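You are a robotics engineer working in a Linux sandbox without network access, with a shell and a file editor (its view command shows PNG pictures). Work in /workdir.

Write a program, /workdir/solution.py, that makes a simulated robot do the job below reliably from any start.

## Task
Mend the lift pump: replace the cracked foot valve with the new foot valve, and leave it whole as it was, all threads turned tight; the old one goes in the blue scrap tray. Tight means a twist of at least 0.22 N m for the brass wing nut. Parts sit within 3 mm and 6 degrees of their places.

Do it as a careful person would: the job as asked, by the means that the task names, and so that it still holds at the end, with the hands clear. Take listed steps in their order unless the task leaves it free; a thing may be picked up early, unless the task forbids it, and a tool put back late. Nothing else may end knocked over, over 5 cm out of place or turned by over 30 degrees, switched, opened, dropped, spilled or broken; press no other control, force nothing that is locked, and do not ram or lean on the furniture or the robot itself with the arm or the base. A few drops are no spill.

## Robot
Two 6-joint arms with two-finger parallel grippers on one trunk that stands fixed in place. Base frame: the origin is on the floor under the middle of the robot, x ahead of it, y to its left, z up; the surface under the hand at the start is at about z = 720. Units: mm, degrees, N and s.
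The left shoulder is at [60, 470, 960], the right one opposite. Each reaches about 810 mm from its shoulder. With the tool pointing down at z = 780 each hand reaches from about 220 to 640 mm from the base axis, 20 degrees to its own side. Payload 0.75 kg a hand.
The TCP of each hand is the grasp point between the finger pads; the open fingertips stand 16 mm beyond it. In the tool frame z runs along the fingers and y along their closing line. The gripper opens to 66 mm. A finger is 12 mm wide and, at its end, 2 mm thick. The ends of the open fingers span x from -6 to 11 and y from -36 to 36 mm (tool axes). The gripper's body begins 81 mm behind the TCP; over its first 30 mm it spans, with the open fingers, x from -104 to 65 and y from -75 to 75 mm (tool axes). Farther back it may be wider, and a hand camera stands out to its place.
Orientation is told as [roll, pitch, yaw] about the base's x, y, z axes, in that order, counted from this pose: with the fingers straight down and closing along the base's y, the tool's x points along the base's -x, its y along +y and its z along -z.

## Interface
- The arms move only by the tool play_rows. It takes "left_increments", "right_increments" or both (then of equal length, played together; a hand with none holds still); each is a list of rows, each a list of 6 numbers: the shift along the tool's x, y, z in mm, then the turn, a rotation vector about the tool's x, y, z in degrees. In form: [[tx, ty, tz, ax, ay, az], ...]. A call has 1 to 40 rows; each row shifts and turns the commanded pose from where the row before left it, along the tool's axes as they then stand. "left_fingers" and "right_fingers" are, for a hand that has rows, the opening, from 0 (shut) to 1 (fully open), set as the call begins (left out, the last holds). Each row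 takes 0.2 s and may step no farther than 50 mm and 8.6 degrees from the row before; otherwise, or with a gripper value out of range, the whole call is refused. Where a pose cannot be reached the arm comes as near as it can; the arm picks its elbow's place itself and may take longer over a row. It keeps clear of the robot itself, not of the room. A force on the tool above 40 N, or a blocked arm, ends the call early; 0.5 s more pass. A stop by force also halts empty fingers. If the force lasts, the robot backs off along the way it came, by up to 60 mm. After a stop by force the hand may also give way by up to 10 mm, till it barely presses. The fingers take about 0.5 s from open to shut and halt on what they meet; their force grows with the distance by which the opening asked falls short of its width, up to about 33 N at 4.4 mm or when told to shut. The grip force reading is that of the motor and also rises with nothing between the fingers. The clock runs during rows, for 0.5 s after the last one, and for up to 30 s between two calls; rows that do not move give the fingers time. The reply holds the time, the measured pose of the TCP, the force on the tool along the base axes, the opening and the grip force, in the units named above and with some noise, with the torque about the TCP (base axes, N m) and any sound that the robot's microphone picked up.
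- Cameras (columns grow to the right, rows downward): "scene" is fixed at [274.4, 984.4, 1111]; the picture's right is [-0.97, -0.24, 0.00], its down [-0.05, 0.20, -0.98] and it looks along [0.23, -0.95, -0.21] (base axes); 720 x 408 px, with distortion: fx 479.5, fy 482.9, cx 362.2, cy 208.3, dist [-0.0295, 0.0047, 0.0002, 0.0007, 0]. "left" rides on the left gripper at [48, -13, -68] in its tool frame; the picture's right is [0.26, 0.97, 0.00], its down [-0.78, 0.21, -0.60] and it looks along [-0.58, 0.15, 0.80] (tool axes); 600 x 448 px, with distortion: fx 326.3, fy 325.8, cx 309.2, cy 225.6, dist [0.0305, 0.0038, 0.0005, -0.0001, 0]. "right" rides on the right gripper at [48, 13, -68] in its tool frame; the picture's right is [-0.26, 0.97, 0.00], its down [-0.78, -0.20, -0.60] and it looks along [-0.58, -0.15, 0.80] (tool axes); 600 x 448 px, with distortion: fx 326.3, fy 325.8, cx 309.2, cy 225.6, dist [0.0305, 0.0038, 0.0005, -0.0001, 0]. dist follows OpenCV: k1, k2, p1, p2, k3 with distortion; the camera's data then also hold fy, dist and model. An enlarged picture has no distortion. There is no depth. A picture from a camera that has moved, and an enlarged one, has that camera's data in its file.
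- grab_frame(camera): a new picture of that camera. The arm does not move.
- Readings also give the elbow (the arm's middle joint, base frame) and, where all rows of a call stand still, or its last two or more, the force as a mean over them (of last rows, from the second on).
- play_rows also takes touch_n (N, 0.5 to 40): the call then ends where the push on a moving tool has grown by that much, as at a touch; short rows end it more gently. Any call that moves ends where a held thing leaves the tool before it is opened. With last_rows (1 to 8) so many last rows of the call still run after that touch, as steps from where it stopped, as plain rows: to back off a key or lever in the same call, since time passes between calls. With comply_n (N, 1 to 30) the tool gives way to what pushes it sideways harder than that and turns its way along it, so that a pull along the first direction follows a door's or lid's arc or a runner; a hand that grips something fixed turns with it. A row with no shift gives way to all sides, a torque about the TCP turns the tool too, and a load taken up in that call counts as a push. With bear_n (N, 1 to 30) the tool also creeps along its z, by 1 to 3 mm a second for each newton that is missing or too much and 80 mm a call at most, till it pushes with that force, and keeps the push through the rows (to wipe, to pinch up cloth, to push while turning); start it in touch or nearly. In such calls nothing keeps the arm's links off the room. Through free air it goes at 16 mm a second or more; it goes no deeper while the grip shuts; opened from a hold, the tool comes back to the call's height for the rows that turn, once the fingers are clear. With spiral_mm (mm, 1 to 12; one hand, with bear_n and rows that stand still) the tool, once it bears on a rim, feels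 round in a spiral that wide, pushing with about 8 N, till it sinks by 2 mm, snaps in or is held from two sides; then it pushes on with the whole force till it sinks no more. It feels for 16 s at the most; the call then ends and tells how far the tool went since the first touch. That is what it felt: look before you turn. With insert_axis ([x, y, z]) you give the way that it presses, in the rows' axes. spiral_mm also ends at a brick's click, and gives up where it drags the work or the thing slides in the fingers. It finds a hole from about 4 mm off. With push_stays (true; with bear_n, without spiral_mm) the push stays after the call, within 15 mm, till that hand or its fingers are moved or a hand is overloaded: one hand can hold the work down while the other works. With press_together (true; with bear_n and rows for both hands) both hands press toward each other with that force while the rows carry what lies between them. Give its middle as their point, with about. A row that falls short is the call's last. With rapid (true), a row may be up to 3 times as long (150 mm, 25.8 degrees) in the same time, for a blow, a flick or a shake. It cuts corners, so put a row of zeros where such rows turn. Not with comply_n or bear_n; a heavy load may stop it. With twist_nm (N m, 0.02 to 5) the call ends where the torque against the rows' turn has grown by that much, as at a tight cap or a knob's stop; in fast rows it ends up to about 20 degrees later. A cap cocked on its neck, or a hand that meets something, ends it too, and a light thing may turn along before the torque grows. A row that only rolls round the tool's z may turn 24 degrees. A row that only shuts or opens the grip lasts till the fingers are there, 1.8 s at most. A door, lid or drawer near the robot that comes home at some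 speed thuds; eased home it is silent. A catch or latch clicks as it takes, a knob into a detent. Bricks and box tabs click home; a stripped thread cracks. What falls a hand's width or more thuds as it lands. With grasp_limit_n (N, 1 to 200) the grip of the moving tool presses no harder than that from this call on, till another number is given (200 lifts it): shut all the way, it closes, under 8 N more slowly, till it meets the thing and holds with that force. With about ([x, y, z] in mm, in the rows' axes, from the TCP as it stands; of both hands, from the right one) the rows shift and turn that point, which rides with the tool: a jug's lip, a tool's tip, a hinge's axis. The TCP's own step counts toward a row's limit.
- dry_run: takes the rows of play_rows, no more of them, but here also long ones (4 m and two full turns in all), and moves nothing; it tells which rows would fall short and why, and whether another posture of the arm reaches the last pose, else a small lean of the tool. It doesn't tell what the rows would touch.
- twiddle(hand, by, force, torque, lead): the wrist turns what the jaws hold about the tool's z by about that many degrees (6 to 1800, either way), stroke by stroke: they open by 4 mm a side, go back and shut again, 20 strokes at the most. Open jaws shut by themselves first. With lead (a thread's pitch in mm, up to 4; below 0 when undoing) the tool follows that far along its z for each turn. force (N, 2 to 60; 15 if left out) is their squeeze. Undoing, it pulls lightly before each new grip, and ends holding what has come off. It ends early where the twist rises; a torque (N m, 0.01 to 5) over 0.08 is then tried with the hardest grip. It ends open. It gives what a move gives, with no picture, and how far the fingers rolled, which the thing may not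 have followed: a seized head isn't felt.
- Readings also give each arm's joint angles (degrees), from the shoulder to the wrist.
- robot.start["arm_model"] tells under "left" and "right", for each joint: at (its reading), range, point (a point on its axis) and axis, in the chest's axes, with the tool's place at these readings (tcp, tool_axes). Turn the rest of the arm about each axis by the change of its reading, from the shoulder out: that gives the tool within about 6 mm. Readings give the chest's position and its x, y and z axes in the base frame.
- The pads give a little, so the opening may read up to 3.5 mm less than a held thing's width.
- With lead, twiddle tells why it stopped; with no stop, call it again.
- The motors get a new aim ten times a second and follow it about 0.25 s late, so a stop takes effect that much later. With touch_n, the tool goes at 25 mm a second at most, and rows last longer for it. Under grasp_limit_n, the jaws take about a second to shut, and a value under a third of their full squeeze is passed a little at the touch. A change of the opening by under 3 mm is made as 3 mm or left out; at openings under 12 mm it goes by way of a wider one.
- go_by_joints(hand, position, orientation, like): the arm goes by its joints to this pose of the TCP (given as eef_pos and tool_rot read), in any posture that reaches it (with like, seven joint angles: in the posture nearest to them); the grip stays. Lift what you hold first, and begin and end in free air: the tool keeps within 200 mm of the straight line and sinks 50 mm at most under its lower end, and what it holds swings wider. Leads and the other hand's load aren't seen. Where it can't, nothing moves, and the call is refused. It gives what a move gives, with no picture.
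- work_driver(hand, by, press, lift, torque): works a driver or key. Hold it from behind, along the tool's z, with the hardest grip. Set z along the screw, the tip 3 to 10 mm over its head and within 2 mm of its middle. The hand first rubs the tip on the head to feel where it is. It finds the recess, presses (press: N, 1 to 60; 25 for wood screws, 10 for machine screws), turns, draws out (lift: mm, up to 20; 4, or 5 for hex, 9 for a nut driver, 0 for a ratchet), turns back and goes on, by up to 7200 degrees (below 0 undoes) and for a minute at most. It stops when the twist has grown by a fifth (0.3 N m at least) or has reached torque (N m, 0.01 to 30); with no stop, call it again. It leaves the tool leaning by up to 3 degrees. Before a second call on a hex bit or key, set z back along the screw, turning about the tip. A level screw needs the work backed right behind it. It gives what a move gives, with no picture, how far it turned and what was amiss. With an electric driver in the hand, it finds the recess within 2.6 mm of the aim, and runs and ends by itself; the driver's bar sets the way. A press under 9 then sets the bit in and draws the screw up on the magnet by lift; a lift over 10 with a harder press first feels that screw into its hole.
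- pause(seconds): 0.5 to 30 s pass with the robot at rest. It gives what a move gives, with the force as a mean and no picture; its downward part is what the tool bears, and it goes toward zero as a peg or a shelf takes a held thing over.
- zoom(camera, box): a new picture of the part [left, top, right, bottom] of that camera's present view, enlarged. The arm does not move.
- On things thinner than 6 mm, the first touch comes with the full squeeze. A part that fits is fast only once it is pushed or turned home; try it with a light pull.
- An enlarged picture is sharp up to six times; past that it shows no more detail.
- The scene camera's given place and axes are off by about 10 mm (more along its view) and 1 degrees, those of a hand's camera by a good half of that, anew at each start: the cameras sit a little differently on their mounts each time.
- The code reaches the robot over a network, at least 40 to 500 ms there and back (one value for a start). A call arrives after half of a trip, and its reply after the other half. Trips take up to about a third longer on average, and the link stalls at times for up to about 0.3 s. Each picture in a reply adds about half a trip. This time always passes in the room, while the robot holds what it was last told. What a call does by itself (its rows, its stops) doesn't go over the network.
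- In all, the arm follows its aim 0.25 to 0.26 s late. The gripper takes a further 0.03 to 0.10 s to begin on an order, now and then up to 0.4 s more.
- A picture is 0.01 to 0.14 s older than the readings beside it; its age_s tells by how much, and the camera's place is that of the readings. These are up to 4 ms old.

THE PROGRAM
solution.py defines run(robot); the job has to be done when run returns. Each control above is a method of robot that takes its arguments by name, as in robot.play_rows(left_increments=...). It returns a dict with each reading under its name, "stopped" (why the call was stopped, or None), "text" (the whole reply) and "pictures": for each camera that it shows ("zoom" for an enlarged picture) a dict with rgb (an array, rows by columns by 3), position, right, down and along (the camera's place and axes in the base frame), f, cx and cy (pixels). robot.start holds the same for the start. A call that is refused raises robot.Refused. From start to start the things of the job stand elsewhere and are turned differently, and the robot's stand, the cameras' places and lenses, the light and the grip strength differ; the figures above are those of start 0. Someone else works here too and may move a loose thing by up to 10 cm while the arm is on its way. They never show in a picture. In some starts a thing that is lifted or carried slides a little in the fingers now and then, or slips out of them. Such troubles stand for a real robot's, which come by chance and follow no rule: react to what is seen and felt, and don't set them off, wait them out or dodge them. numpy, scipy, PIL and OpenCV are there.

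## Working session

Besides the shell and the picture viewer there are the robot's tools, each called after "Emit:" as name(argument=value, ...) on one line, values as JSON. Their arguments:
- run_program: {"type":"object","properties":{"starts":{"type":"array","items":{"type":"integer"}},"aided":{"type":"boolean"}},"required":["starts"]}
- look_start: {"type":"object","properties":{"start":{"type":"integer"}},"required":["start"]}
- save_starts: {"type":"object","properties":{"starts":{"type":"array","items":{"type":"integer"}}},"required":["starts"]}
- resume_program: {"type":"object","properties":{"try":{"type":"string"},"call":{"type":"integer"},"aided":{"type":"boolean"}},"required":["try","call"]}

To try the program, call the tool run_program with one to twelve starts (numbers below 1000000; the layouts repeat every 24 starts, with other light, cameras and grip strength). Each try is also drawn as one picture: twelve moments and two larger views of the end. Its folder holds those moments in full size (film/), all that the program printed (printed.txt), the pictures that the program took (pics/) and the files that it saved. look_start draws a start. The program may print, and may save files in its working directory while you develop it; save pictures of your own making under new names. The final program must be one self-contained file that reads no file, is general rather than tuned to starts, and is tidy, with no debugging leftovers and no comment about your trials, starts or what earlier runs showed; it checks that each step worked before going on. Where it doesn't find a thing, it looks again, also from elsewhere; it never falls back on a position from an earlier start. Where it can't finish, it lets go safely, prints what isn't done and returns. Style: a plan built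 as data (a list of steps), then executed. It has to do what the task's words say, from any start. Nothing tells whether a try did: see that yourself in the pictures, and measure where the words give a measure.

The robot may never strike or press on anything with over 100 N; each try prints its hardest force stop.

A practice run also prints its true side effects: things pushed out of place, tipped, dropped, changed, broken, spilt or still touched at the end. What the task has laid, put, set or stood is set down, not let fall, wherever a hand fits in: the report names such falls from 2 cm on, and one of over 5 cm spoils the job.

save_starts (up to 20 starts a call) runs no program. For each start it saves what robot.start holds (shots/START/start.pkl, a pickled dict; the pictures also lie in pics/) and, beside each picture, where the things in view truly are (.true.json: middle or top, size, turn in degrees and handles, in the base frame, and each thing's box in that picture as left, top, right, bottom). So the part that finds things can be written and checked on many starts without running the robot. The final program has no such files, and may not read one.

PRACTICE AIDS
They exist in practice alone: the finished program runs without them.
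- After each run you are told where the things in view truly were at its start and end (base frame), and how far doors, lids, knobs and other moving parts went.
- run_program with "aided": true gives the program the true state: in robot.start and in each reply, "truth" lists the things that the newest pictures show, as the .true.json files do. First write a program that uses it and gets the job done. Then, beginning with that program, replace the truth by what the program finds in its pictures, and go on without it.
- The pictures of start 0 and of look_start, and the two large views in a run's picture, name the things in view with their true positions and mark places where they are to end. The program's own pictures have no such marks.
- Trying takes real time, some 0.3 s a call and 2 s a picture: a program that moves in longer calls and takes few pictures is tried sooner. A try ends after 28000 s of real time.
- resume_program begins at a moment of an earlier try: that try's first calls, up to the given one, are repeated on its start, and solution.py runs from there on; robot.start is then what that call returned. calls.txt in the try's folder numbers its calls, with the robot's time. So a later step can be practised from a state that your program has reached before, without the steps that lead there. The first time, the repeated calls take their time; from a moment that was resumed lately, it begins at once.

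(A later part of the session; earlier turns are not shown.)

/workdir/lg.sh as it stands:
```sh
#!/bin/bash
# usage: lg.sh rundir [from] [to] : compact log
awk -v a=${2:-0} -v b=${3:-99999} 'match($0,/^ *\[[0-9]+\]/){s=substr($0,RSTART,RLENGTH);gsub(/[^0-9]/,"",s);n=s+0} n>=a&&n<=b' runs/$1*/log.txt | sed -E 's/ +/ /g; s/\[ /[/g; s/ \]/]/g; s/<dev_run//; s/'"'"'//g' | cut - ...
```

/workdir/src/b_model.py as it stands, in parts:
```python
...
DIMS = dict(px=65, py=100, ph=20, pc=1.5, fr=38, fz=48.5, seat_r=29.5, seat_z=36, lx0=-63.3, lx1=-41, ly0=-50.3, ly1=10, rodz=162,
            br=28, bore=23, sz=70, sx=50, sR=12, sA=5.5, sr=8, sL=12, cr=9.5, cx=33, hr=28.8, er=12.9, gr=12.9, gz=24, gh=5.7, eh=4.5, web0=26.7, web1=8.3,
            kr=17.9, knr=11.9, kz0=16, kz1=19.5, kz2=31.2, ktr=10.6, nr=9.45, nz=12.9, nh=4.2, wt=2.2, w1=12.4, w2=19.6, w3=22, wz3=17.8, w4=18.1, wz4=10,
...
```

View /workdir/v/m.png

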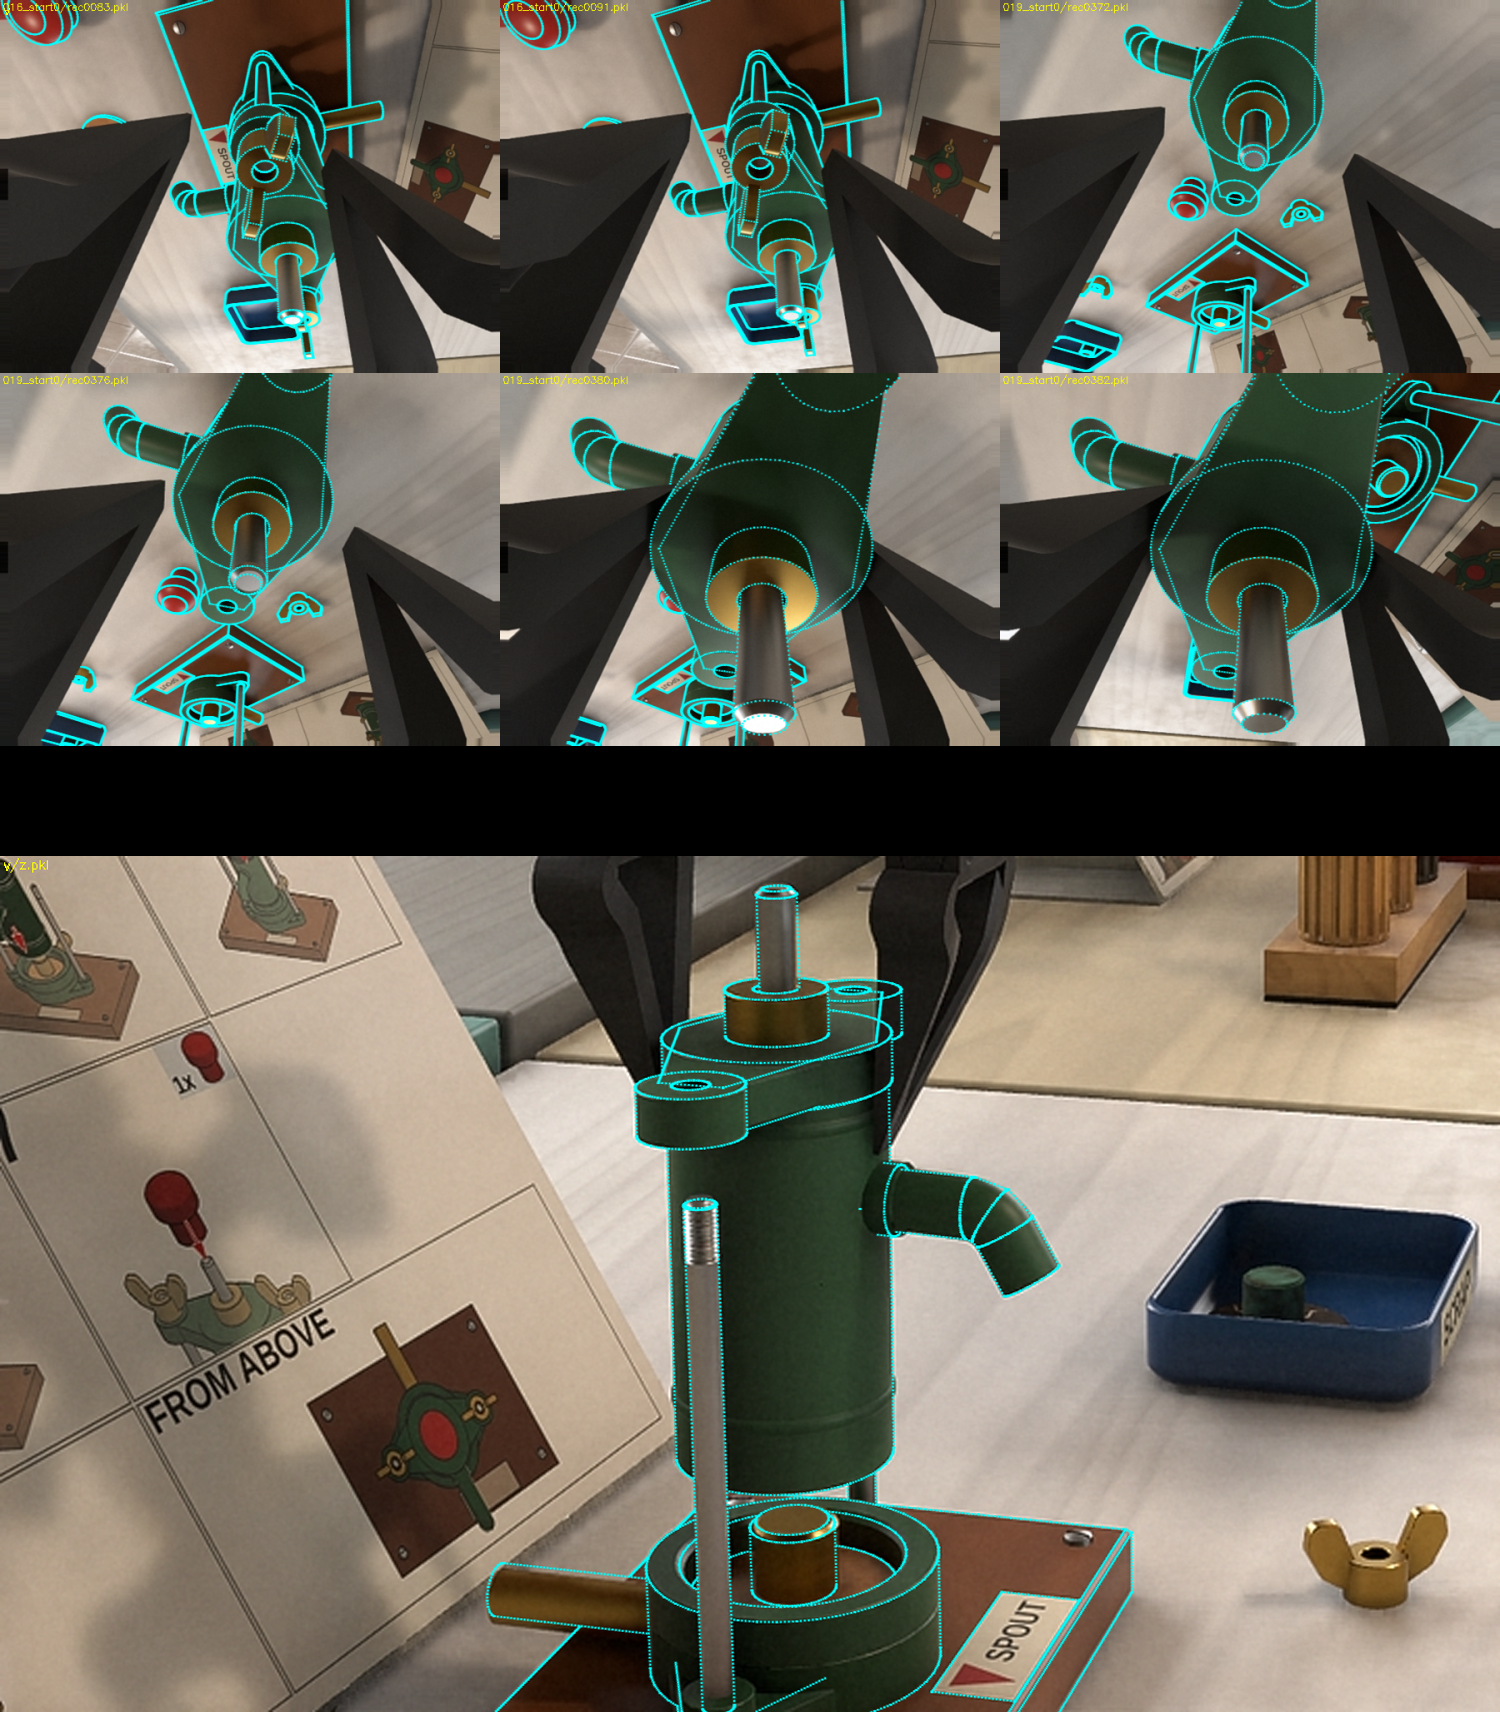

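```bash
cd /workdir && sed -i 's/sz=70, sx=50, sR=12, sA=5.5, sr=8, sL=12, cr=9.5, cx=33,/sz=71.6, sx=52.1, sR=10.3, sA=6, sr=7.85, sL=14, cr=9.2, cx=32.5,/' src/b_model.py; W=170 ./lg.sh 013 168 260 | grep -v truth | head -70; echo ......; W=170 ./lg.sh 014 | tail -50
```

```text
[172] over tool [-1.27 52.61 168.77] yaw 89.83 tilt [-0.46 0.21] lag [0. -1.51 0.59 -0.13 -0.2 -0.01] F [11.9 -2.7 -2.] Tz -0.01 w 16.4 32.8
[173] look held cam corr [0.06 0.17 -0.09 -0.01 -0.01 -0.02] {left nut: (80, 63), head: (113, 102), base: (98, 96)}
 left nut [-1.83 53.34 164.04 0.55 0.34 -21.02] hold [0.57 0.33 -20.93 0.23 -0.45 -110.85]
 head [0.32 0.25 140.39 0.43 -0.1 -0.03]
CKPT over 174
[175] pressed tool [0.2 52.23 164.36] yaw 89.71 tilt [0.06 -0.23] lag [-0.36 0.45 0.82 0.3 -1.05 -0.25] F [4.9 -2.8 10.3] Tz 0.09 w 16.4 32.7
[-0.11 52.72 159.42 0.19 -0.24 -21.14]
[177] turned None tool [-0.34 52.19 163.49] yaw -89.75 tilt [0.13 -0.87] lag [-0.19 0.42 0.71 -0.12 -0.96 -0.52] F [-2.5 0.3 6.4] Tz 0.1 w 16.4 32.6
[179] pull tool [-0.85 52.1 163.94] yaw -89.93 tilt [-0.08 -0.9] lag [-0.01 -1.86 -0.8 -0.12 0.41 0.22] F [-7.6 0.7 -18.9] Tz 0.1 w 16.4 33.1
[182] back tool [0.25 51.99 165.07] yaw 89.43 tilt [-0.14 -0.61] lag [-0.05 -0.81 0.44 0.03 -0.5 0.58] F [4.8 -0.1 0.] Tz -0.09 w 46.5 0.0
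[183] look nut cam corr [-0.13 -0.19 -0.25 -0.04 0.02 0.02] {left nut: (105, 80), head: (128, 112), base: (104, 95)}
 left nut [-0.08 52.1 159.1 -0.03 -0.06 158.45]
 head [0.33 0.13 140.45 0.44 -0.07 0.07]
[184] centred tool [0.62 51.75 164.07] yaw 68.21 tilt [0.25 0.25] lag [0.19 -0.1 0.72 0.15 -0.45 -0.25] F [-2. -0.3 0.] Tz 0.08 w 46.5 0.1
CKPT t0 184
[185] grip tool [-0.09 51.85 163.95] yaw 68.14 tilt [0.02 0.23] lag [0.21 -0.11 0.72 0.07 -0.65 -0.14] F [-7.3 2.1 0.9] Tz 0.1 w 17.8 33.5
[186] turned None tool [-0.42 52.04 163.45] yaw -111.37 tilt [0.17 -0.13] lag [0.2 -0.13 0.66 0.06 -0.51 -0.64] F [-0.4 0.2 1.8] Tz 0.11 w 17.8 32.7
[188] pull tool [-0.75 52.05 163.73] yaw -111.51 tilt [0.01 -0.18] lag [-0.08 -1.86 -0.83 0.1 0.64 0.22] F [-4.9 1.5 -17.5] Tz 0.06 w 17.8 32.4
[191] back tool [-1.05 51.88 163.53] yaw 68.33 tilt [-0.32 0.14] lag [-0.08 -0.82 0.2 0.12 -0.48 0.25] F [0.9 -0.2 -1.1] Tz -0.08 w 46.9 0.1
CKPT t1 191
[192] grip tool [-0.52 51.26 164.02] yaw 68.54 tilt [-0.18 -0.01] lag [-0.09 -0.81 0.27 0.01 -0.4 0.06] F [-3.7 0.5 -0.1] Tz 0.0 w 17.8 33.1
[193] turned None tool [-0.51 52.64 163.5] yaw -110.49 tilt [-0.01 -0.27] lag [-0. -0.85 0.23 0.09 -0.28 -0.85] F [-7.8 1.1 -0.4] Tz 0.1 w 17.8 33.1
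[196] back tool [-0.76 51.38 163.27] yaw 68.95 tilt [-0.32 -0.18] lag [-0.11 -0.84 0.21 -0.09 -0.4 0.66] F [0. 0.2 -1.6] Tz -0.05 w 46.9 0.2
CKPT t2 196
[197] grip tool [-0.24 51.17 163.38] yaw 69.35 tilt [-0.21 -0.21] lag [-0.12 -0.86 0.27 -0.1 -0.32 0.26] F [1.7 -0.5 0.2] Tz -0.14 w 17.8 33.5
[198] turned None tool [-0.52 52.46 163.09] yaw -109.88 tilt [-0.12 -0.45] lag [-0.05 -0.89 0.26 -0.01 -0.32 -0.46] F [-6.6 1.5 -0.7] Tz 0.1 w 17.8 32.9
[201] back tool [0.48 50.89 164.26] yaw 69.61 tilt [-0.11 -0.47] lag [-0.1 -0.79 0.4 -0.11 -0.31 0.63] F [6.4 -1.9 -0.3] Tz -0.07 w 46.9 0.1
[202] look nut cam corr [-0.04 0.01 -0.36 -0.07 0.04 -0.] {left nut: (103, 82), head: (146, 125), base: (119, 108)}
 left nut [-0.1 52.17 157.01 -0.02 -0.03 -18.63]
 head [0.27 0.14 140.46 0.46 -0.03 0.17]
CKPT t3 202
[203] grip tool [-0.29 51.63 164.26] yaw 70.27 tilt [-0.26 -0.31] lag [-0.09 -0.77 0.36 0.01 -0.49 -0.05] F [-2.5 0.8 -0.1] Tz 0.04 w 17.8 32.6
[204] turned None tool [-0.32 52.28 163.76] yaw -108.95 tilt [-0.18 -0.63] lag [-0.04 -0.8 0.32 -0.02 -0.4 -0.76] F [1.1 -0.2 0.4] Tz 0.14 w 17.8 33.4
[207] back tool [-1.01 51.34 165.21] yaw 70.33 tilt [-0.63 -0.54] lag [-0.09 -0.83 0.52 -0.09 -0.9 0.82] F [-7.6 2. -1.4] Tz -0.06 w 46.9 0.0
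[208] centred tool [0.87 52.15 161.29] yaw 71.53 tilt [0.22 -0.35] lag [0.37 -0.77 0.61 -0.21 -0.13 0.4] F [7.9 -0.7 0.5] Tz -0.07 w 46.9 0.0
CKPT t4 208
[209] grip tool [-0.12 52.38 161.2] yaw 71.65 tilt [-0.04 -0.18] lag [0.33 -0.78 0.61 -0.11 -0.42 0.22] F [0.5 0.5 0.7] Tz -0.08 w 17.8 32.8
[210] turned None tool [-0.64 51.48 160.89] yaw -107.7 tilt [0.01 -0.57] lag [0.23 -0.79 0.57 -0.23 -0.35 -0.51] F [2.7 0.3 -0.2] Tz 0.12 w 17.8 32.8
[213] back tool [-1.66 51.11 161.55] yaw 71.68 tilt [-0.48 -0.28] lag [-0. -0.83 0.29 -0.12 -0.56 0.72] F [-6.1 1.6 -2.2] Tz -0.07 w 46.9 0.1
[214] centred tool [0.08 53.06 161.46] yaw 71.46 tilt [0.05 0.21] lag [0.03 -0.02 0.63 0.09 -0.29 -0.33] F [1.5 -0.5 1.7] Tz 0.05 w 46.9 0.1
CKPT t5 214
[215] grip tool [0.07 52.97 161.46] yaw 71.26 tilt [0.06 0.21] lag [0.02 -0.02 0.63 0.08 -0.29 -0.13] F [-3.7 1.6 1.2] Tz -0.06 w 17.8 32.8
[216] turned None tool [-0.51 51.07 161.07] yaw -108.48 tilt [-0.03 -0.36] lag [-0.1 -0.15 0.78 -0.24 -0.39 -0.45] F [0.4 -0.4 3.7] Tz 0.13 w 17.8 32.7
[219] back tool [-2.52 50.23 161.11] yaw 70.8 tilt [-0.76 -0.21] lag [0. -0.78 0.17 -0.17 -0.7 0.79] F [-5.4 0.3 -2.8] Tz -0.09 w 46.9 0.0
[220] look nut cam corr [0.02 0.07 -0.31 -0.03 0.03 0.01] {left nut: (100, 87), head: (152, 135), base: (112, 103)}
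 left nut [-0.14 52.23 155.07 -0.09 0.06 164.5]
 head [0.23 0.12 140.39 0.42 0.07 0.09]
[221] centred tool [-0.28 52.22 160.05] yaw 74.54 tilt [-0.16 -0.02] lag [-0.29 -0.8 0.7 -0.03 -0.45 0.31] F [6.7 -2.4 -0.1] Tz -0.07 w 46.9 0.0
CKPT t6 221
[222] grip tool [-0.12 52.27 159.89] yaw 74.6 tilt [-0.08 -0.09] lag [-0.26 -0.77 0.61 -0.09 -0.3 0.29] F [10.3 -2.7 2.4] Tz -0.02 w 17.8 33.0
[223] turned None tool [-0.4 51.68 159.61] yaw -104.73 tilt [-0.07 -0.6] lag [-0.27 -0.82 0.65 -0.35 -0.31 -0.32] F [-1. -1. -0.3] Tz 0.14 w 17.8 32.8
[226] back tool [-1.24 50.56 160.5] yaw 74.69 tilt [-0.41 -0.5] lag [0.01 -0.69 0.24 -0.12 -0.51 0.62] F [-6.8 1.7 -1.8] Tz -0.04 w 46.9 0.1
[227] centred tool [0.81 51.51 160.7] yaw 74.9 tilt [0.14 -0.24] lag [0.08 -0.74 0.89 -0.21 -0.43 -0.3] F [7.4 -1.5 0.3] Tz 0.11 w 46.9 0.1
CKPT t7 227
[228] grip tool [-0.29 52.03 160.49] yaw 74.74 tilt [-0.17 -0.05] lag [0.06 -0.76 0.88 -0.11 -0.76 -0.18] F [0.6 1.3 0.3] Tz -0.03 w 17.8 32.7
[229] turned None tool [-0.36 52.29 159.99] yaw -105.03 tilt [-0.04 -0.35] lag [0.06 -0.77 0.8 -0.12 -0.63 -0.41] F [7.1 -2.2 0.9] Tz 0.1 w 17.8 32.7
[232] back tool [-0.79 51.55 161.02] yaw 74.44 tilt [-0.31 -0.12] lag [0.01 -0.72 0.48 -0.13 -0.55 0.54] F [-0.6 0.9 -0.6] Tz -0.07 w 46.9 0.1
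CKPT t8 232
[233] grip tool [-0.48 51.34 161.13] yaw 74.86 tilt [-0.27 -0.19] lag [0.02 -0.75 0.56 -0.19 -0.54 0.14] F [-2.8 0.2 1.2] Tz 0.01 w 17.8 33.0
[234] turned None tool [-0.36 52.39 160.64] yaw -104.42 tilt [-0.1 -0.33] lag [0.04 -0.77 0.49 -0.04 -0.43 -0.59] F [3.8 -1.2 -0.8] Tz 0.11 w 17.8 33.2
[237] back tool [-0.33 51.65 162.02] yaw 75.03 tilt [-0.3 -0.21] lag [0.06 -0.73 0.56 -0.22 -0.52 0.63] F [0.4 0. -2.] Tz -0.06 w 46.9 0.2
[238] look nut cam corr [-0.17 -0.01 -0.14 -0.05 0.03 -0.02] {left nut: (105, 90), head: (141, 124), base: (126, 116)}
 left nut [-0.22 52.17 153.13 -0. -0.1 -14.62]
 head [0.22 0.09 140.42 0.48 0.06 0.18]
[239] centred tool [-0.41 52.77 157.89] yaw 75.52 tilt [-0.08 0.16] lag [0.38 -0.01 0.74 -0.02 -0.47 0.15] F [3.6 0. 3.2] Tz -0.07 w 46.9 0.1
CKPT t9 239
[240] grip tool [-0.04 52.56 157.89] yaw 75.52 tilt [0.02 0.1] lag [0.38 -0.01 0.75 -0.06 -0.36 0.16] F [-2. 1.1 1.4] Tz -0.04 w 17.8 33.2
[241] turned None tool [-0.63 51.19 157.47] yaw -103.93 tilt [0.06 -0.18] lag [0.2 -0.11 0.83 -0.07 -0.39 -0.57] F [4.9 -0.5 3.7] Tz 0.15 w 17.8 33.0
[244] back tool [-0.75 50.16 158.34] yaw 75.32 tilt [-0.19 -0.14] lag [0.05 -0.71 0.39 -0.22 -0.52 0.72] F [-2.6 0.1 -1.7] Tz -0.07 w 46.9 0.1
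[245] centred tool [-0.47 51.26 158.08] yaw 75.23 tilt [-0.18 0.06] lag [-0.38 -0.79 0.98 -0.05 -0.81 -0.36] F [1.3 -1.3 -0.5] Tz 0.1 w 46.9 0.0
......
 nut [-0.1 52.13 152.08 0.03 -0.05 -2.72] [88.0, -90.0]
[255] 6 None tool [0.09 53.32 156.56] yaw 69.44 tilt [-0.05 -0.34] lag [0.03 -0.73 0.4 -0.09 -0.51 -0.01] F [-0.3 0. -0.2] Tz 0.05 w 16.8 32.8
 nut [-0.17 52.17 152.14 0.02 -0.06 -2.21] [88.0, -90.0]
[257] 9 None tool [0.14 52.85 156.61] yaw 66.47 tilt [-0.03 -0.38] lag [0. -0.74 0.42 -0.12 -0.51 -0.08] F [-2.5 0.2 -0.4] Tz 0.14 w 16.8 33.0
 nut [-0.18 52.12 152.13 0.04 -0. -2.66] [87.0, -90.0]
[259] 12 None tool [0.1 52.86 156.63] yaw 63.8 tilt [0. -0.48] lag [0.01 -0.72 0.39 -0.22 -0.45 -0.37] F [6.8 -3.2 0.5] Tz 0.27 w 16.4 33.1
 nut [-0.12 52.19 152.14 -0. 0.05 -3.72] [87.0, -90.0]
[261] 15 None tool [-0.1 52.65 156.67] yaw 60.92 tilt [-0.01 -0.49] lag [0.02 -0.72 0.39 -0.22 -0.45 -0.47] F [0.6 -0.9 -0.3] Tz 0.21 w 16.4 32.8
 nut [-0.13 52.15 152.12 0. 0.08 -6.61] [84.0, -90.0]
[263] 18 None tool [-0.1 52.68 156.61] yaw 58.18 tilt [0. -0.56] lag [0.04 -0.73 0.39 -0.3 -0.45 -0.69] F [0.6 -0.3 0.7] Tz 0.33 w 16.4 32.9
 nut [-0.25 52.12 152.09 0.01 0.05 -9.26] [81.0, -90.0]
[265] 21 None tool [-0.03 52.43 156.41] yaw 55.16 tilt [-0.01 -0.58] lag [0.01 -0.75 0.43 -0.32 -0.49 -0.7] F [-0.6 0. -0.2] Tz 0.37 w 16.4 33.2
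 nut [-0.23 52.05 152.03 0.01 0.07 -11.84] [79.0, -90.0]
[267] 24 None tool [-0.25 52.36 156.31] yaw 52.35 tilt [-0.04 -0.58] lag [0.01 -0.75 0.43 -0.34 -0.49 -0.9] F [0. 0.6 0.] Tz 0.39 w 16.4 32.9
 nut [-0.19 52. 152. 0.01 0.11 -14.23] [76.0, -90.0]
[269] 27 None tool [-0.26 52.44 156.16] yaw 49.41 tilt [-0.02 -0.55] lag [-0. -0.75 0.44 -0.31 -0.49 -0.98] F [0. -0.7 -0.4] Tz 0.39 w 16.8 33.3
 nut [-0.2 51.98 151.96 0. 0.15 -16.31] [74.0, -90.0]
[271] 30 None tool [-0.16 52.29 156.04] yaw 46.13 tilt [0.01 -0.57] lag [-0. -0.75 0.44 -0.33 -0.49 -0.68] F [4.2 -2.1 0.1] Tz 0.41 w 16.8 33.5
 nut [-0.19 51.93 151.9 -0.02 0.17 -19.22] [71.0, -90.0]
[273] 32 None tool [-0.18 52.28 156.19] yaw 44.64 tilt [0.01 -0.54] lag [-0.01 -0.75 0.44 -0.32 -0.48 -1.18] F [-0.9 -1.4 -0.1] Tz 0.41 w 16.8 33.2
[274] 33 None tool [-0.17 52.3 156.2] yaw 43.51 tilt [0.04 -0.47] lag [-0.04 -0.75 0.44 -0.23 -0.48 -1.1] F [0.2 -0.5 -1.3] Tz 0.41 w 16.8 33.1
 nut [-0.14 51.96 151.91 -0.04 0.19 -21.72] [69.0, -90.0]
[276] 34 None tool [-0.32 52.11 156.14] yaw 42.12 tilt [-0.02 -0.66] lag [0.02 -0.76 0.45 -0.42 -0.5 -0.6] F [-5.9 0.8 0.2] Tz 0.39 w 16.8 33.0
[277] 35 None tool [-0.28 52.1 156.16] yaw 41.62 tilt [-0. -0.66] lag [0.02 -0.75 0.44 -0.41 -0.48 -1.1] F [1. -1.7 0.7] Tz 0.44 w 16.8 33.5
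[278] 36 None tool [-0.39 52.01 156.15] yaw 40.57 tilt [-0.01 -0.64] lag [0. -0.75 0.44 -0.41 -0.5 -1.07] F [2.7 -1.3 1.1] Tz 0.46 w 16.8 32.7
 nut [-0.06 51.95 151.88 -0.06 0.2 -22.71] [68.0, -90.0]
[280] 37 None tool [-0.45 51.85 156.33] yaw 39.44 tilt [0.01 -0.57] lag [-0.04 -0.74 0.43 -0.33 -0.5 -0.99] F [-0.8 -0.9 0.6] Tz 0.43 w 16.8 33.2
[281] 38 None tool [-0.56 51.73 156.23] yaw 38.42 tilt [-0.01 -0.55] lag [-0.06 -0.75 0.42 -0.31 -0.51 -1.] F [-0.6 -0.6 -0.5] Tz 0.49 w 16.8 33.1
[282] 39 None tool [-0.69 51.75 156.24] yaw 37.52 tilt [-0.06 -0.54] lag [-0.07 -0.77 0.45 -0.31 -0.58 -1.1] F [0.6 -1.2 -0.4] Tz 0.51 w 17.1 32.7
 nut [0. 51.91 151.82 -0.06 0.21 -22.46] [68.0, -90.0]
[284] 40 None tool [-0.61 51.59 156.36] yaw 36.4 tilt [-0.07 -0.53] lag [-0.07 -0.77 0.45 -0.32 -0.58 -1.] F [0.1 -1.4 0.2] Tz 0.6 w 17.1 32.7
[285] 41 None tool [-0.62 51.69 156.36] yaw 35.9 tilt [-0.08 -0.52] lag [-0.06 -0.77 0.45 -0.32 -0.58 -1.5] F [-7.7 -0.8 0.4] Tz 0.7 w 17.1 33.2
[286] 42 None tool [-0.6 51.62 156.35] yaw 34.89 tilt [-0.09 -0.65] lag [-0.02 -0.76 0.44 -0.45 -0.57 -1.41] F [-1.2 -2.8 -1.1] Tz 0.82 w 17.5 33.0
 nut [0.11 51.95 151.85 -0.07 0.2 -22.46] [68.0, -90.0]
[288] 43 None tool [-0.88 51.52 156.3] yaw 34.44 tilt [-0.12 -0.64] lag [-0.02 -0.76 0.43 -0.43 -0.58 -1.98] F [-4.6 0.1 -0.8] Tz 1.11 w 17.5 32.6
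[289] 44 None tool [-0.7 51.63 156.41] yaw 32.95 tilt [-0.08 -0.64] lag [-0.01 -0.76 0.45 -0.42 -0.56 -1.48] F [-6.9 -0.2 0.4] Tz 0.75 w 17.8 33.3
[290] 45 None tool [-0.41 51.65 156.41] yaw 32.02 tilt [0.03 -0.59] lag [-0.03 -0.76 0.45 -0.34 -0.48 -1.59] F [-0.6 -1.6 -0.2] Tz 0.74 w 18.2 33.0
 nut [0.05 51.95 151.83 -0.03 0.15 -22.3] [68.0, -90.0]
[292] 46 None tool [-0.08 51.81 156.32] yaw 31.12 tilt [0.1 -0.6] lag [-0.02 -0.75 0.43 -0.33 -0.4 -1.68] F [-0.2 -1.2 -0.3] Tz 0.75 w 18.5 33.1
[293] 47 None tool [-0.07 51.72 156.7] yaw 30.2 tilt [0.14 -0.59] lag [-0.03 -0.72 0.44 -0.31 -0.41 -1.79] F [-5.1 -0.8 0.5] Tz 0.8 w 18.5 33.2
[294] 48 None tool [0.25 51.82 156.83] yaw 29.19 tilt [0.2 -0.54] lag [-0.04 -0.74 0.5 -0.25 -0.41 -1.8] F [-1.2 -2.1 -0.1] Tz 0.89 w 18.9 32.8
 nut [-0.01 51.93 151.77 -0.01 0.09 -22.29] [68.0, -90.0]
[296] 49 None tool [0.56 51.78 156.77] yaw 28.58 tilt [0.27 -0.55] lag [-0.04 -0.73 0.48 -0.24 -0.36 -2.2] F [-1.9 -1.7 0.] Tz 0.95 w 18.9 33.2
[297] 50 None tool [0.56 51.76 156.77] yaw 28.42 tilt [0.25 -0.62] lag [-0.01 -0.73 0.48 -0.32 -0.35 -2.98] F [-5.9 -1.7 -0.3] Tz 1.43 w 19.2 33.0
[298] 51 None tool [0.63 51.86 156.76] yaw 28.08 tilt [0.24 -0.69] lag [0.03 -0.74 0.49 -0.39 -0.34 -3.6] F [-8.8 -1.2 -0.1] Tz 1.96 w 19.2 32.6
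 nut [0.05 51.89 151.78 0.02 0.09 -22.3] [68.0, -90.0]
[300] 52 None tool [0.55 51.77 156.62] yaw 27.81 tilt [0.22 -0.8] lag [0.06 -0.76 0.5 -0.51 -0.33 -4.28] F [1.9 -5.2 0.] Tz 2.29 w 19.2 33.1
[301] 53 None tool [0.56 51.85 156.61] yaw 27.49 tilt [0.2 -0.88] lag [0.1 -0.75 0.49 -0.6 -0.32 -4.89] F [0.4 -5.2 0.] Tz 2.66 w 19.6 32.7
 truth brass wing nut [0. 52. 164.] 68.0 tilt 0 [152. 177.] [44.0, 19.0, 25.0]
 truth brass wing nut [0. -52. 164.] -90.0 tilt 0 [152. 177.] [44.0, 19.0, 25.0]
```

```bash
cd /workdir && W=200 ./lg.sh 016 56 110 | grep -v "truth"; W=200 ./lg.sh 016 140 172 | grep -v "truth"
```

```text
[57] t=119 move<travel<close_in tips [0.72 52.13 206.42] yaw -90 q6 -75 lean 0.4 lag [-0.21 -1.51 1.17 0.12 -0.67 -0.08] F [12 -5 1] Tz 0.05 w 49.0
[58] LOOK sight_nut [left nut, head, base] cam [0.66 -0.42 -0.67 -0.07 0.15 0.] {left nut: (70, 61), head: (126, 108), barrel: (22, 13), base: (173, 140)} 1.2s
 left nut [0. 51.9 152.14 0.15] tilt [0.01 -0.02]
[59] t=124 settle<close_in<unscrew tips [0.34 52.84 179.21] yaw -90 q6 -75 lean 0.1 lag [0.57 -0.09 0.98 -0.17 -0.51 0.38] F [2 -1 4] Tz -0.12 w 49.0
[60] LOOK sight_nut [left nut, head, base] cam [0.34 -0.21 0.19 -0.06 0.02 -0.01] {left nut: (83, 71), head: (145, 124), barrel: (18, 13), base: (181, 156)} 1.5s
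 left nut [-0.1 51.94 152.29 0.36] tilt [-0. 0.]
[61] t=128 settle<close_in<unscrew tips [-0.21 51.47 178.59] yaw -89 q6 -75 lean 0.2 lag [0.42 -0.05 0.78 0.02 -0.27 0.09] F [2 1 3] Tz -0.06 w 49.0
[62] t=130 feel<close_in<unscrew tips [0.46 51.13 158.52] yaw -90 q6 -75 lean 0.2 lag [-0.35 -0.26 1.41 0.38 -0.82 -0.2] F [1 -1 3] Tz 0.01 w 49.0
[63] t=131 grip<shut_on<unscrew tips [-0.67 51.23 156.9] yaw -90 q6 -75 lean 0.4 lag [-0.34 -0.29 1.14 0.31 -0.75 -0.19] F [-5 0 3] Tz -0.07 w 17.8
[64] t=134 roll<turn<unscrew tips [-1.54 52.14 157.] yaw 89 q6 103 lean 0.6 lag [-0.07 -0.23 1.05 0.05 -0.73 1.09] F [7 -3 8] Tz -0.15 w 16.8
[65] t=135 bear<relax<regrip<unscrew tips [-1.75 52.18 157.09] yaw 89 q6 104 lean 0.5 lag [0.12 -0.68 0.15 0.09 0.01 -0.56] F [2 -2 -1] Tz 0.11 w 16.4
[66] t=136 grip<regrip<unscrew tips [-1.93 51.98 157.09] yaw 89 q6 103 lean 0.5 lag [0.1 -0.67 0.14 0.05 -0. -0.16] F [7 -2 1] Tz 0.08 w 48.6
[67] t=138 roll<regrip<unscrew tips [-1.98 53.18 157.27] yaw -90 q6 -76 lean 0.7 lag [0.1 -0.68 0.19 0.13 -0.37 -0.7] F [-4 0 -1] Tz 0.1 w 48.6
[68] LOOK sight_nut [left nut, head, barrel, base] cam [0.16 -0.03 0.13 -0.01 -0.02 -0.03] {left nut: (102, 94), head: (141, 109), barrel: (22, 17), base: (207, 185)} 1.4s
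 left nut [-0.16 51.95 152.92 154.06] tilt [-0.02 0.04]
[69] t=141 roll<regrip<unscrew tips [-2.59 53.3 157.05] yaw -116 q6 -102 lean 1.0 lag [0.12 -0.67 0.16 0.14 -0.57 -0.32] F [-8 1 -2] Tz 0.15 w 48.6
[70] t=142 feel<regrip<unscrew tips [-0.99 52.55 157.21] yaw -116 q6 -102 lean 0.5 lag [0.42 -1.74 1.1 0.15 -0.85 0.37] F [13 -3 -1] Tz -0.12 w 48.6
[71] t=144 grip<shut_on<regrip<unscrew tips [-0.61 52.07 157.44] yaw -116 q6 -102 lean 0.0 lag [0.42 -1.45 0.63 0.05 -0.21 0.38] F [16 -4 0] Tz -0.11 w 17.8
[72] t=146 roll<turn<unscrew tips [-1.71 52.21 158.16] yaw 63 q6 78 lean 0.5 lag [0.36 -1.35 0.6 0.24 -0.16 0.78] F [15 -2 1] Tz -0.16 w 17.8
[73] t=147 bear<relax<regrip<unscrew tips [-1.72 52.22 158.16] yaw 63 q6 78 lean 0.5 lag [0.11 -0.78 0.32 0.11 -0.11 -0.06] F [10 -4 0] Tz 0.1 w 17.8
[74] t=149 grip<regrip<unscrew tips [-1.39 51.77 158.16] yaw 63 q6 78 lean 0.4 lag [0.12 -0.78 0.32 -0.01 0.01 -0.08] F [9 -4 1] Tz 0.05 w 48.6
[75] t=151 roll<regrip<unscrew tips [-1.94 52.78 157.55] yaw -116 q6 -101 lean 0.4 lag [0.13 -0.79 0.22 0.11 -0.4 -0.85] F [3 0 0] Tz 0.08 w 48.6
[76] LOOK sight_nut [left nut, head, base] cam [0.32 0.05 -0.03 0.01 -0.12 0.] {left nut: (106, 98), head: (123, 105), barrel: (45, 16), base: (199, 165)} 1.5s
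 left nut [-0.1 52. 153.56 -26.94] tilt [-0.02 0.06]
[77] t=154 feel<regrip<unscrew tips [-1.13 51.44 157.48] yaw -117 q6 -103 lean 0.2 lag [0.03 -0.8 -0.36 0.2 -0.28 -0.1] F [-5 1 -2] Tz 0.04 w 48.6
[78] t=155 grip<shut_on<regrip<unscrew tips [-1.05 50.9 157.66] yaw -117 q6 -103 lean 0.2 lag [0.03 -0.82 -0.29 0.07 -0.32 -0.1] F [-8 2 0] Tz -0.01 w 17.8
[79] t=158 roll<turn<unscrew tips [-0.76 53.16 158.37] yaw 62 q6 76 lean 0.2 lag [0.29 -0.8 -0.18 0.13 -0.22 0.79] F [2 -2 0] Tz -0.1 w 17.8
[80] t=159 bear<relax<regrip<unscrew tips [-0.76 53.15 158.37] yaw 62 q6 76 lean 0.2 lag [0.1 -0.78 0.32 0.12 -0.11 -0.23] F [6 -2 2] Tz 0.12 w 17.8
[81] t=160 grip<regrip<unscrew tips [-0.84 52.85 158.47] yaw 62 q6 76 lean 0.2 lag [0.09 -0.77 0.31 0.08 -0.11 0.16] F [7 -1 0] Tz 0.09 w 48.6
[82] t=162 roll<regrip<unscrew tips [-1.39 53.44 158.72] yaw -117 q6 -102 lean 0.4 lag [0.09 -0.74 0.32 0.09 -0.63 -0.69] F [-5 1 -2] Tz 0.06 w 48.6
[83] LOOK sight_nut [left nut, head, base] cam [-0.04 -0.18 -0.15 0.03 -0.01 0.03] {left nut: (109, 98), head: (121, 104), barrel: (40, 14), base: (212, 175)} 1.6s
 left nut [-0.03 51.92 154.26 152.3] tilt [0. 0.06]
[84] t=166 feel<regrip<unscrew tips [1.84 52.04 162.56] yaw -118 q6 -103 lean 0.3 lag [0.51 -0.77 0.44 0.1 -0.67 -0.23] F [-5 1 -1] Tz 0.06 w 48.6
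[85] t=166 feel<regrip<unscrew tips [0.76 51.55 159.37] yaw -118 q6 -103 lean 0.2 lag [0.42 -0.8 0.87 0.11 -0.14 0.28] F [6 -1 0] Tz -0.07 w 48.6
[86] t=168 grip<shut_on<regrip<unscrew tips [-0.19 52.18 159.26] yaw -118 q6 -103 lean 0.0 lag [0.45 -0.76 0.78 0.14 -0.33 0.09] F [-3 2 1] Tz -0.11 w 17.8
[87] t=170 roll<turn<unscrew tips [-1.37 51.98 159.93] yaw 62 q6 76 lean 0.3 lag [0.44 -0.71 0.83 0.25 -0.41 0.81] F [11 -3 4] Tz -0.15 w 17.8
[88] t=172 bear<relax<regrip<unscrew tips [-1.42 52.01 159.86] yaw 62 q6 76 lean 0.2 lag [0.12 -0.81 0.35 0.1 -0.16 -0.09] F [9 -3 2] Tz 0.16 w 17.8
[89] t=173 grip<regrip<unscrew tips [-1.07 51.56 159.83] yaw 62 q6 76 lean 0.2 lag [0.11 -0.8 0.32 0.02 -0. -0.09] F [10 -3 1] Tz 0.05 w 48.6
[90] t=175 roll<regrip<unscrew tips [-0.21 53.05 159.86] yaw -118 q6 -103 lean 0.2 lag [0.13 -0.8 0.33 0.2 -0.19 -0.77] F [3 -1 -1] Tz 0.09 w 48.6
[91] LOOK sight_nut [left nut, head, base] cam [0.06 -0. 0.04 -0.01 0. 0.01] {left nut: (104, 92), head: (122, 106), barrel: (48, 12), base: (191, 156)} 1.5s
 left nut [-0.05 51.97 155. -28.23] tilt [0.02 0.04]
[92] t=179 grip<shut_on<regrip<unscrew tips [-0.18 52.46 159.92] yaw -119 q6 -104 lean 0.1 lag [0.13 -0.8 0.34 0.05 -0.18 0.11] F [9 -4 0] Tz 0.06 w 17.8
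[93] t=181 roll<turn<unscrew tips [-1.64 51.73 160.4] yaw 61 q6 75 lean 0.2 lag [0.11 -0.79 0.43 0. -0.29 0.7] F [11 -3 2] Tz -0.12 w 17.8
[94] t=182 bear<relax<regrip<unscrew tips [-1.64 51.73 160.4] yaw 61 q6 75 lean 0.2 lag [0.11 -0.78 0.32 0.11 -0.11 -0.16] F [10 -3 2] Tz 0.11 w 17.8
[95] t=184 grip<regrip<unscrew tips [-1.25 51.3 160.3] yaw 61 q6 75 lean 0.1 lag [0.11 -0.8 0.33 0.03 0.01 -0.16] F [10 -2 1] Tz 0.04 w 48.6
[96] t=186 roll<regrip<unscrew tips [-1.04 52.34 160.11] yaw -119 q6 -104 lean 0.3 lag [0.12 -0.81 0.31 0.1 -0.29 -0.58] F [5 -2 0] Tz 0.03 w 48.6
[97] LOOK sight_nut [left nut, head, base] cam [0.08 0.15 0.03 -0.01 -0.02 -0.01] {left nut: (108, 99), head: (124, 104), barrel: (48, 17), base: (193, 160)} 1.6s
 left nut [-0.07 52.05 155.5 150.92] tilt [-0.02 0.07]
[98] t=189 grip<shut_on<regrip<unscrew tips [-0.54 51.76 160.29] yaw -119 q6 -104 lean 0.2 lag [0.09 -0.82 0.34 0.09 -0.18 -0.06] F [-2 -1 0] Tz -0.07 w 17.8
[99] t=192 roll<turn<unscrew tips [-1.56 52.18 161.09] yaw 60 q6 75 lean 0.2 lag [0.15 -0.79 0.44 0.1 -0.28 0.92] F [-4 1 0] Tz -0.13 w 17.8
[100] t=193 bear<relax<regrip<unscrew tips [-1.47 52.18 161.09] yaw 60 q6 75 lean 0.2 lag [0.11 -0.79 0.33 0.11 -0.1 -0.26] F [4 -1 0] Tz 0.09 w 17.8
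[101] t=194 grip<regrip<unscrew tips [-1.58 51.87 161.08] yaw 60 q6 75 lean 0.1 lag [0.1 -0.79 0.33 0.04 -0.1 -0.26] F [8 -2 -1] Tz 0.05 w 48.6
[102] t=196 roll<regrip<unscrew tips [-1.09 52.41 161.27] yaw -120 q6 -105 lean 0.4 lag [0.12 -0.78 0.35 0.07 -0.39 -0.5] F [6 -2 -1] Tz 0.06 w 48.6
[103] LOOK sight_nut [left nut, head, base] cam [0.03 -0.1 -0.1 0.01 -0. -0.01] {left nut: (105, 97), head: (122, 103), barrel: (42, 10), base: (187, 155)} 1.6s
 left nut [-0.05 51.91 156.24 -29.9] tilt [-0.01 0.05]
[104] t=200 grip<shut_on<regrip<unscrew tips [-0.48 51.9 161.17] yaw -120 q6 -106 lean 0.3 lag [0.1 -0.78 0.34 -0.02 -0.19 -0.2] F [2 0 0] Tz -0.01 w 17.8
[105] t=202 roll<turn<unscrew tips [-1.38 52.29 161.88] yaw 59 q6 73 lean 0.2 lag [0.12 -0.76 0.43 0.15 -0.23 0.79] F [2 0 0] Tz -0.11 w 17.8
[106] t=203 bear<relax<regrip<unscrew tips [-1.39 52.29 161.79] yaw 59 q6 73 lean 0.2 lag [0.11 -0.79 0.31 0.11 -0.1 -0.16] F [4 0 1] Tz 0.11 w 17.8
[107] t=205 grip<regrip<unscrew tips [-1.38 51.98 161.89] yaw 59 q6 73 lean 0.1 lag [0.1 -0.78 0.32 0.07 -0.09 -0.16] F [6 -3 0] Tz -0.03 w 48.6
[108] t=207 roll<regrip<unscrew tips [-0.5 52.34 161.88] yaw -121 q6 -106 lean 0.3 lag [0.09 -0.8 0.35 0.05 -0.27 -0.65] F [6 -2 -1] Tz 0.04 w 48.6
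[109] LOOK sight_nut [left nut, head, base] cam [-0.09 -0.03 0.02 0.01 -0.01 -0.] {left nut: (108, 93), head: (125, 101), barrel: (47, 16), base: (182, 155)} 1.6s
 left nut [-0.03 51.91 156.9 149.09] tilt [0.01 0.02]
[110] t=211 grip<shut_on<regrip<unscrew tips [-0.18 52.28 161.85] yaw -121 q6 -106 lean 0.2 lag [0.09 -0.8 0.36 0.04 -0.17 -0.15] F [8 -2 0] Tz 0.04 w 17.8
[140] t=258 grip<regrip<unscrew tips [-2.04 52.12 163.22] yaw 55 q6 70 lean 0.3 lag [0.11 -0.8 0.15 0.02 0.01 -0.15] F [12 -3 0] Tz 0.04 w 48.6
[141] t=260 roll<regrip<unscrew tips [-1.14 52.98 163.43] yaw -124 q6 -109 lean 0.5 lag [0.12 -0.78 0.16 0.2 -0.18 -0.89] F [2 -1 -1] Tz 0.08 w 48.6
[142] LOOK sight_nut [left nut, head, base] cam [-0.09 -0.05 -0.04 0.01 -0.01 -0.] {left nut: (105, 84), head: (110, 81), barrel: (38, 13), base: (172, 151)} 1.5s
 left nut [-0.01 51.92 159.31 145.13] tilt [0.02 -0.]
[143] t=264 grip<shut_on<regrip<unscrew tips [-0.76 51.64 163.62] yaw -125 q6 -110 lean 0.4 lag [0.03 -0.83 0.29 0.06 -0.12 -0.08] F [2 -1 0] Tz -0.02 w 17.8
[144] t=266 roll<turn<unscrew tips [-1.01 52.5 164.25] yaw 54 q6 69 lean 0.1 lag [0.15 -0.81 0.36 0.11 -0.06 1.02] F [5 -1 0] Tz -0.11 w 17.8
[145] t=268 bear<relax<comes_off<unscrew tips [-1.02 52.38 164.24] yaw 55 q6 69 lean 0.1 lag [0.13 -0.78 0.32 0.04 -0.1 -0.38] F [5 -2 0] Tz 0.13 w 17.8
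[146] t=269 bear<comes_off<unscrew tips [-1.08 52.36 164.23] yaw 54 q6 69 lean 0.2 lag [0.12 -2.3 -0.66 0.26 -0.13 0.04] F [4 -1 -11] Tz -0.02 w 17.8
[147] t=270 bear<relax<comes_off<unscrew tips [-1.05 52.44 164.19] yaw 54 q6 69 lean 0.1 lag [0.12 -0.7 0.16 0.1 0.08 -0.16] F [13 -4 2] Tz 0.01 w 17.8
[148] t=271 bear<relax<regrip<unscrew tips [-1.05 52.44 164.19] yaw 54 q6 69 lean 0.1 lag [0.11 -0.78 0.32 0.11 -0.11 -0.16] F [13 -4 2] Tz 0.07 w 17.8
[149] t=273 grip<regrip<unscrew tips [-1.78 52.32 162.69] yaw 54 q6 69 lean 0.2 lag [0.11 -0.78 0.02 0.02 0.11 -0.15] F [12 -4 0] Tz 0.02 w 48.6
[150] t=275 roll<regrip<unscrew tips [-2.27 53.5 162.69] yaw -126 q6 -111 lean 0.8 lag [0.11 -0.83 0.11 0.19 -0.49 -0.56] F [-6 1 -2] Tz 0.04 w 48.6
[151] LOOK sight_nut [left nut, head, base] cam [0.01 -0.17 -0.08 0. 0. 0.01] {left nut: (101, 85), head: (97, 81), barrel: (38, 13), base: (173, 155)} 1.6s
 left nut [-0.07 51.84 159.7 -36.35] tilt [0.03 -0.02]
[152] t=278 feel<regrip<unscrew tips [0.57 52.61 166.01] yaw -126 q6 -112 lean 0.3 lag [0.58 -1.24 0.11 -0.09 -0.02 -0.3] F [12 -2 -1] Tz 0.07 w 48.6
[153] t=279 grip<shut_on<regrip<unscrew tips [0.27 52.85 166.35] yaw -127 q6 -112 lean 0.2 lag [0.55 -1.19 0.09 0.02 -0.11 -0.08] F [6 -1 0] Tz 0.04 w 17.8
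[154] t=282 roll<turn<unscrew tips [-2.07 51.36 166.53] yaw 53 q6 67 lean 0.2 lag [0.43 -1.2 0.15 -0.05 -0.37 0.65] F [-1 1 0] Tz -0.02 w 17.8
[155] t=283 bear<relax<comes_off<unscrew tips [-1.86 51.06 167.04] yaw 53 q6 67 lean 0.2 lag [0.09 -0.79 0.43 0.09 -0.18 -0.27] F [4 -3 0] Tz 0.09 w 17.8
[156] t=284 bear<comes_off<unscrew tips [0.01 50.3 176.15] yaw 53 q6 67 lean 0.9 lag [0.16 -1.65 -0.04 0.08 -0.63 -0.08] F [0 0 -5] Tz -0.03 w 17.8
[157] t=286 feel<comes_off<unscrew tips [-2.94 51.86 196.45] yaw 52 q6 67 lean 0.3 lag [0.15 -1.56 -0.21 0.02 -0.2 0.12] F [0 0 -5] Tz -0.11 w 17.8
[158] LOOK check_hold [left nut, base] cam [-0.74 0.61 -0.07 -0. 0.03 -0.03] {left nut: (81, 60), base: (105, 101)} 0.1s
 left nut [-1.56 53.26 190.01 142.95] tilt [-0.54 -0.39] hold [-1.34 0.3 22.87] [0.57 0.43]
[159] t=290 move<travel<set_down tips [-42.22 178.19 46.97] yaw 59 q6 59 lean 1.2 lag [-0.09 0.03 0.66 -0.32 -0.59 0.09] F [0 0 3] Tz -0.09 w 17.8
[160] LOOK check_hold [left nut] cam [0.07 0.01 0.11 0.06 0.02 0.01] {left nut: (85, 58), base: (0, 0)} 0.1s
 left nut [-41.7 179.55 39.73 149.62] tilt [-0.25 0.54] hold [-1.62 0.08 23.08] [0.84 1.02]
[161] t=292 move<set_down<park tips [-39.95 176.86 18.79] yaw 59 q6 60 lean 1.1 lag [0.3 0.24 -0.37 -0.31 -0.34 0.55] F [-9 1 3] Tz -0.03 w 17.8
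[162] t=294 feel<set_down<park tips [-39.31 176.21 6.6] yaw 59 q6 60 lean 0.9 lag [0.41 0.7 -0.39 -0.25 -0.73 0.37] F [-11 1 8] Tz -0.03 w 17.8
[163] t=295 bear<relax<back_off<set_down tips [-39.28 176.22 6.57] yaw 59 q6 60 lean 1.0 lag [0.18 -0.65 0.27 -0.18 -0.3 0.18] F [2 0 0] Tz -0.01 w 17.8
[164] t=297 grip<back_off<set_down<park tips [-39.39 176.03 6.55] yaw 59 q6 60 lean 1.0 lag [0.17 -0.65 0.26 -0.22 -0.32 0.16] F [3 0 -3] Tz 0.02 w 48.6
[165] t=298 move<back_off<set_down tips [-42.26 176.11 40.54] yaw 59 q6 60 lean 1.3 lag [0.19 -1.08 0.18 -0.22 -0.05 0.25] F [7 0 -4] Tz -0.05 w 48.6
[166] LOOK sight [left nut] cam [0.01 0.14 -0.16 -0.01 -0. -0.01] {left nut: (83, 60), base: (0, 0)} 0.1s
 left nut [-38.46 177.16 0. 150.12] tilt [0. 0.]
CKPT 5 call 166
===== 5 unscrew the right wing nut real 224
[167] t=307 move<travel<close_in tips [0.8 -52.59 201.77] yaw -90 q6 -65 lean 0.8 lag [0.35 -1.03 1.61 0.29 -1.37 -0.4] F [-16 8 -4] Tz 0.08 w 48.6
[168] LOOK sight_nut [right nut, head, base] cam [0.76 -0.79 0.31 -0.09 0.05 0.06] {right nut: (81, 70), head: (104, 98), barrel: (0, 0), base: (138, 122)} 0.6s
 right nut [-0.09 -52.1 152.1 -0.18] tilt [0.02 -0.04]
[169] t=310 settle<close_in<unscrew tips [1.15 -50.54 177.11] yaw -90 q6 -65 lean 0.6 lag [0.39 -0.67 1.77 0.55 -1.03 0.2] F [3 0 3] Tz -0.11 w 48.6
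[170] t=313 settle<close_in<unscrew tips [-0.07 -51.85 177.29] yaw -90 q6 -65 lean 0.1 lag [0.42 -0.68 1.5 0.47 -0.79 0.09] F [6 -2 3] Tz -0.11 w 48.6
[171] LOOK sight_nut [right nut, head, base] cam [0.1 -0.09 0.11 -0.03 -0.04 0.02] {right nut: (89, 73), head: (126, 119), barrel: (0, 0), base: (142, 126)} 0.8s
 right nut [-0.12 -52.08 152.18 -0.37] tilt [0.02 -0.02]
[172] t=317 settle<close_in<unscrew tips [-0.16 -52.72 179.28] yaw -91 q6 -65 lean 0.1 lag [0.4 -0.68 1.57 0.36 -0.79 0.24] F [4 -2 2] Tz -0.1 w 48.6
```

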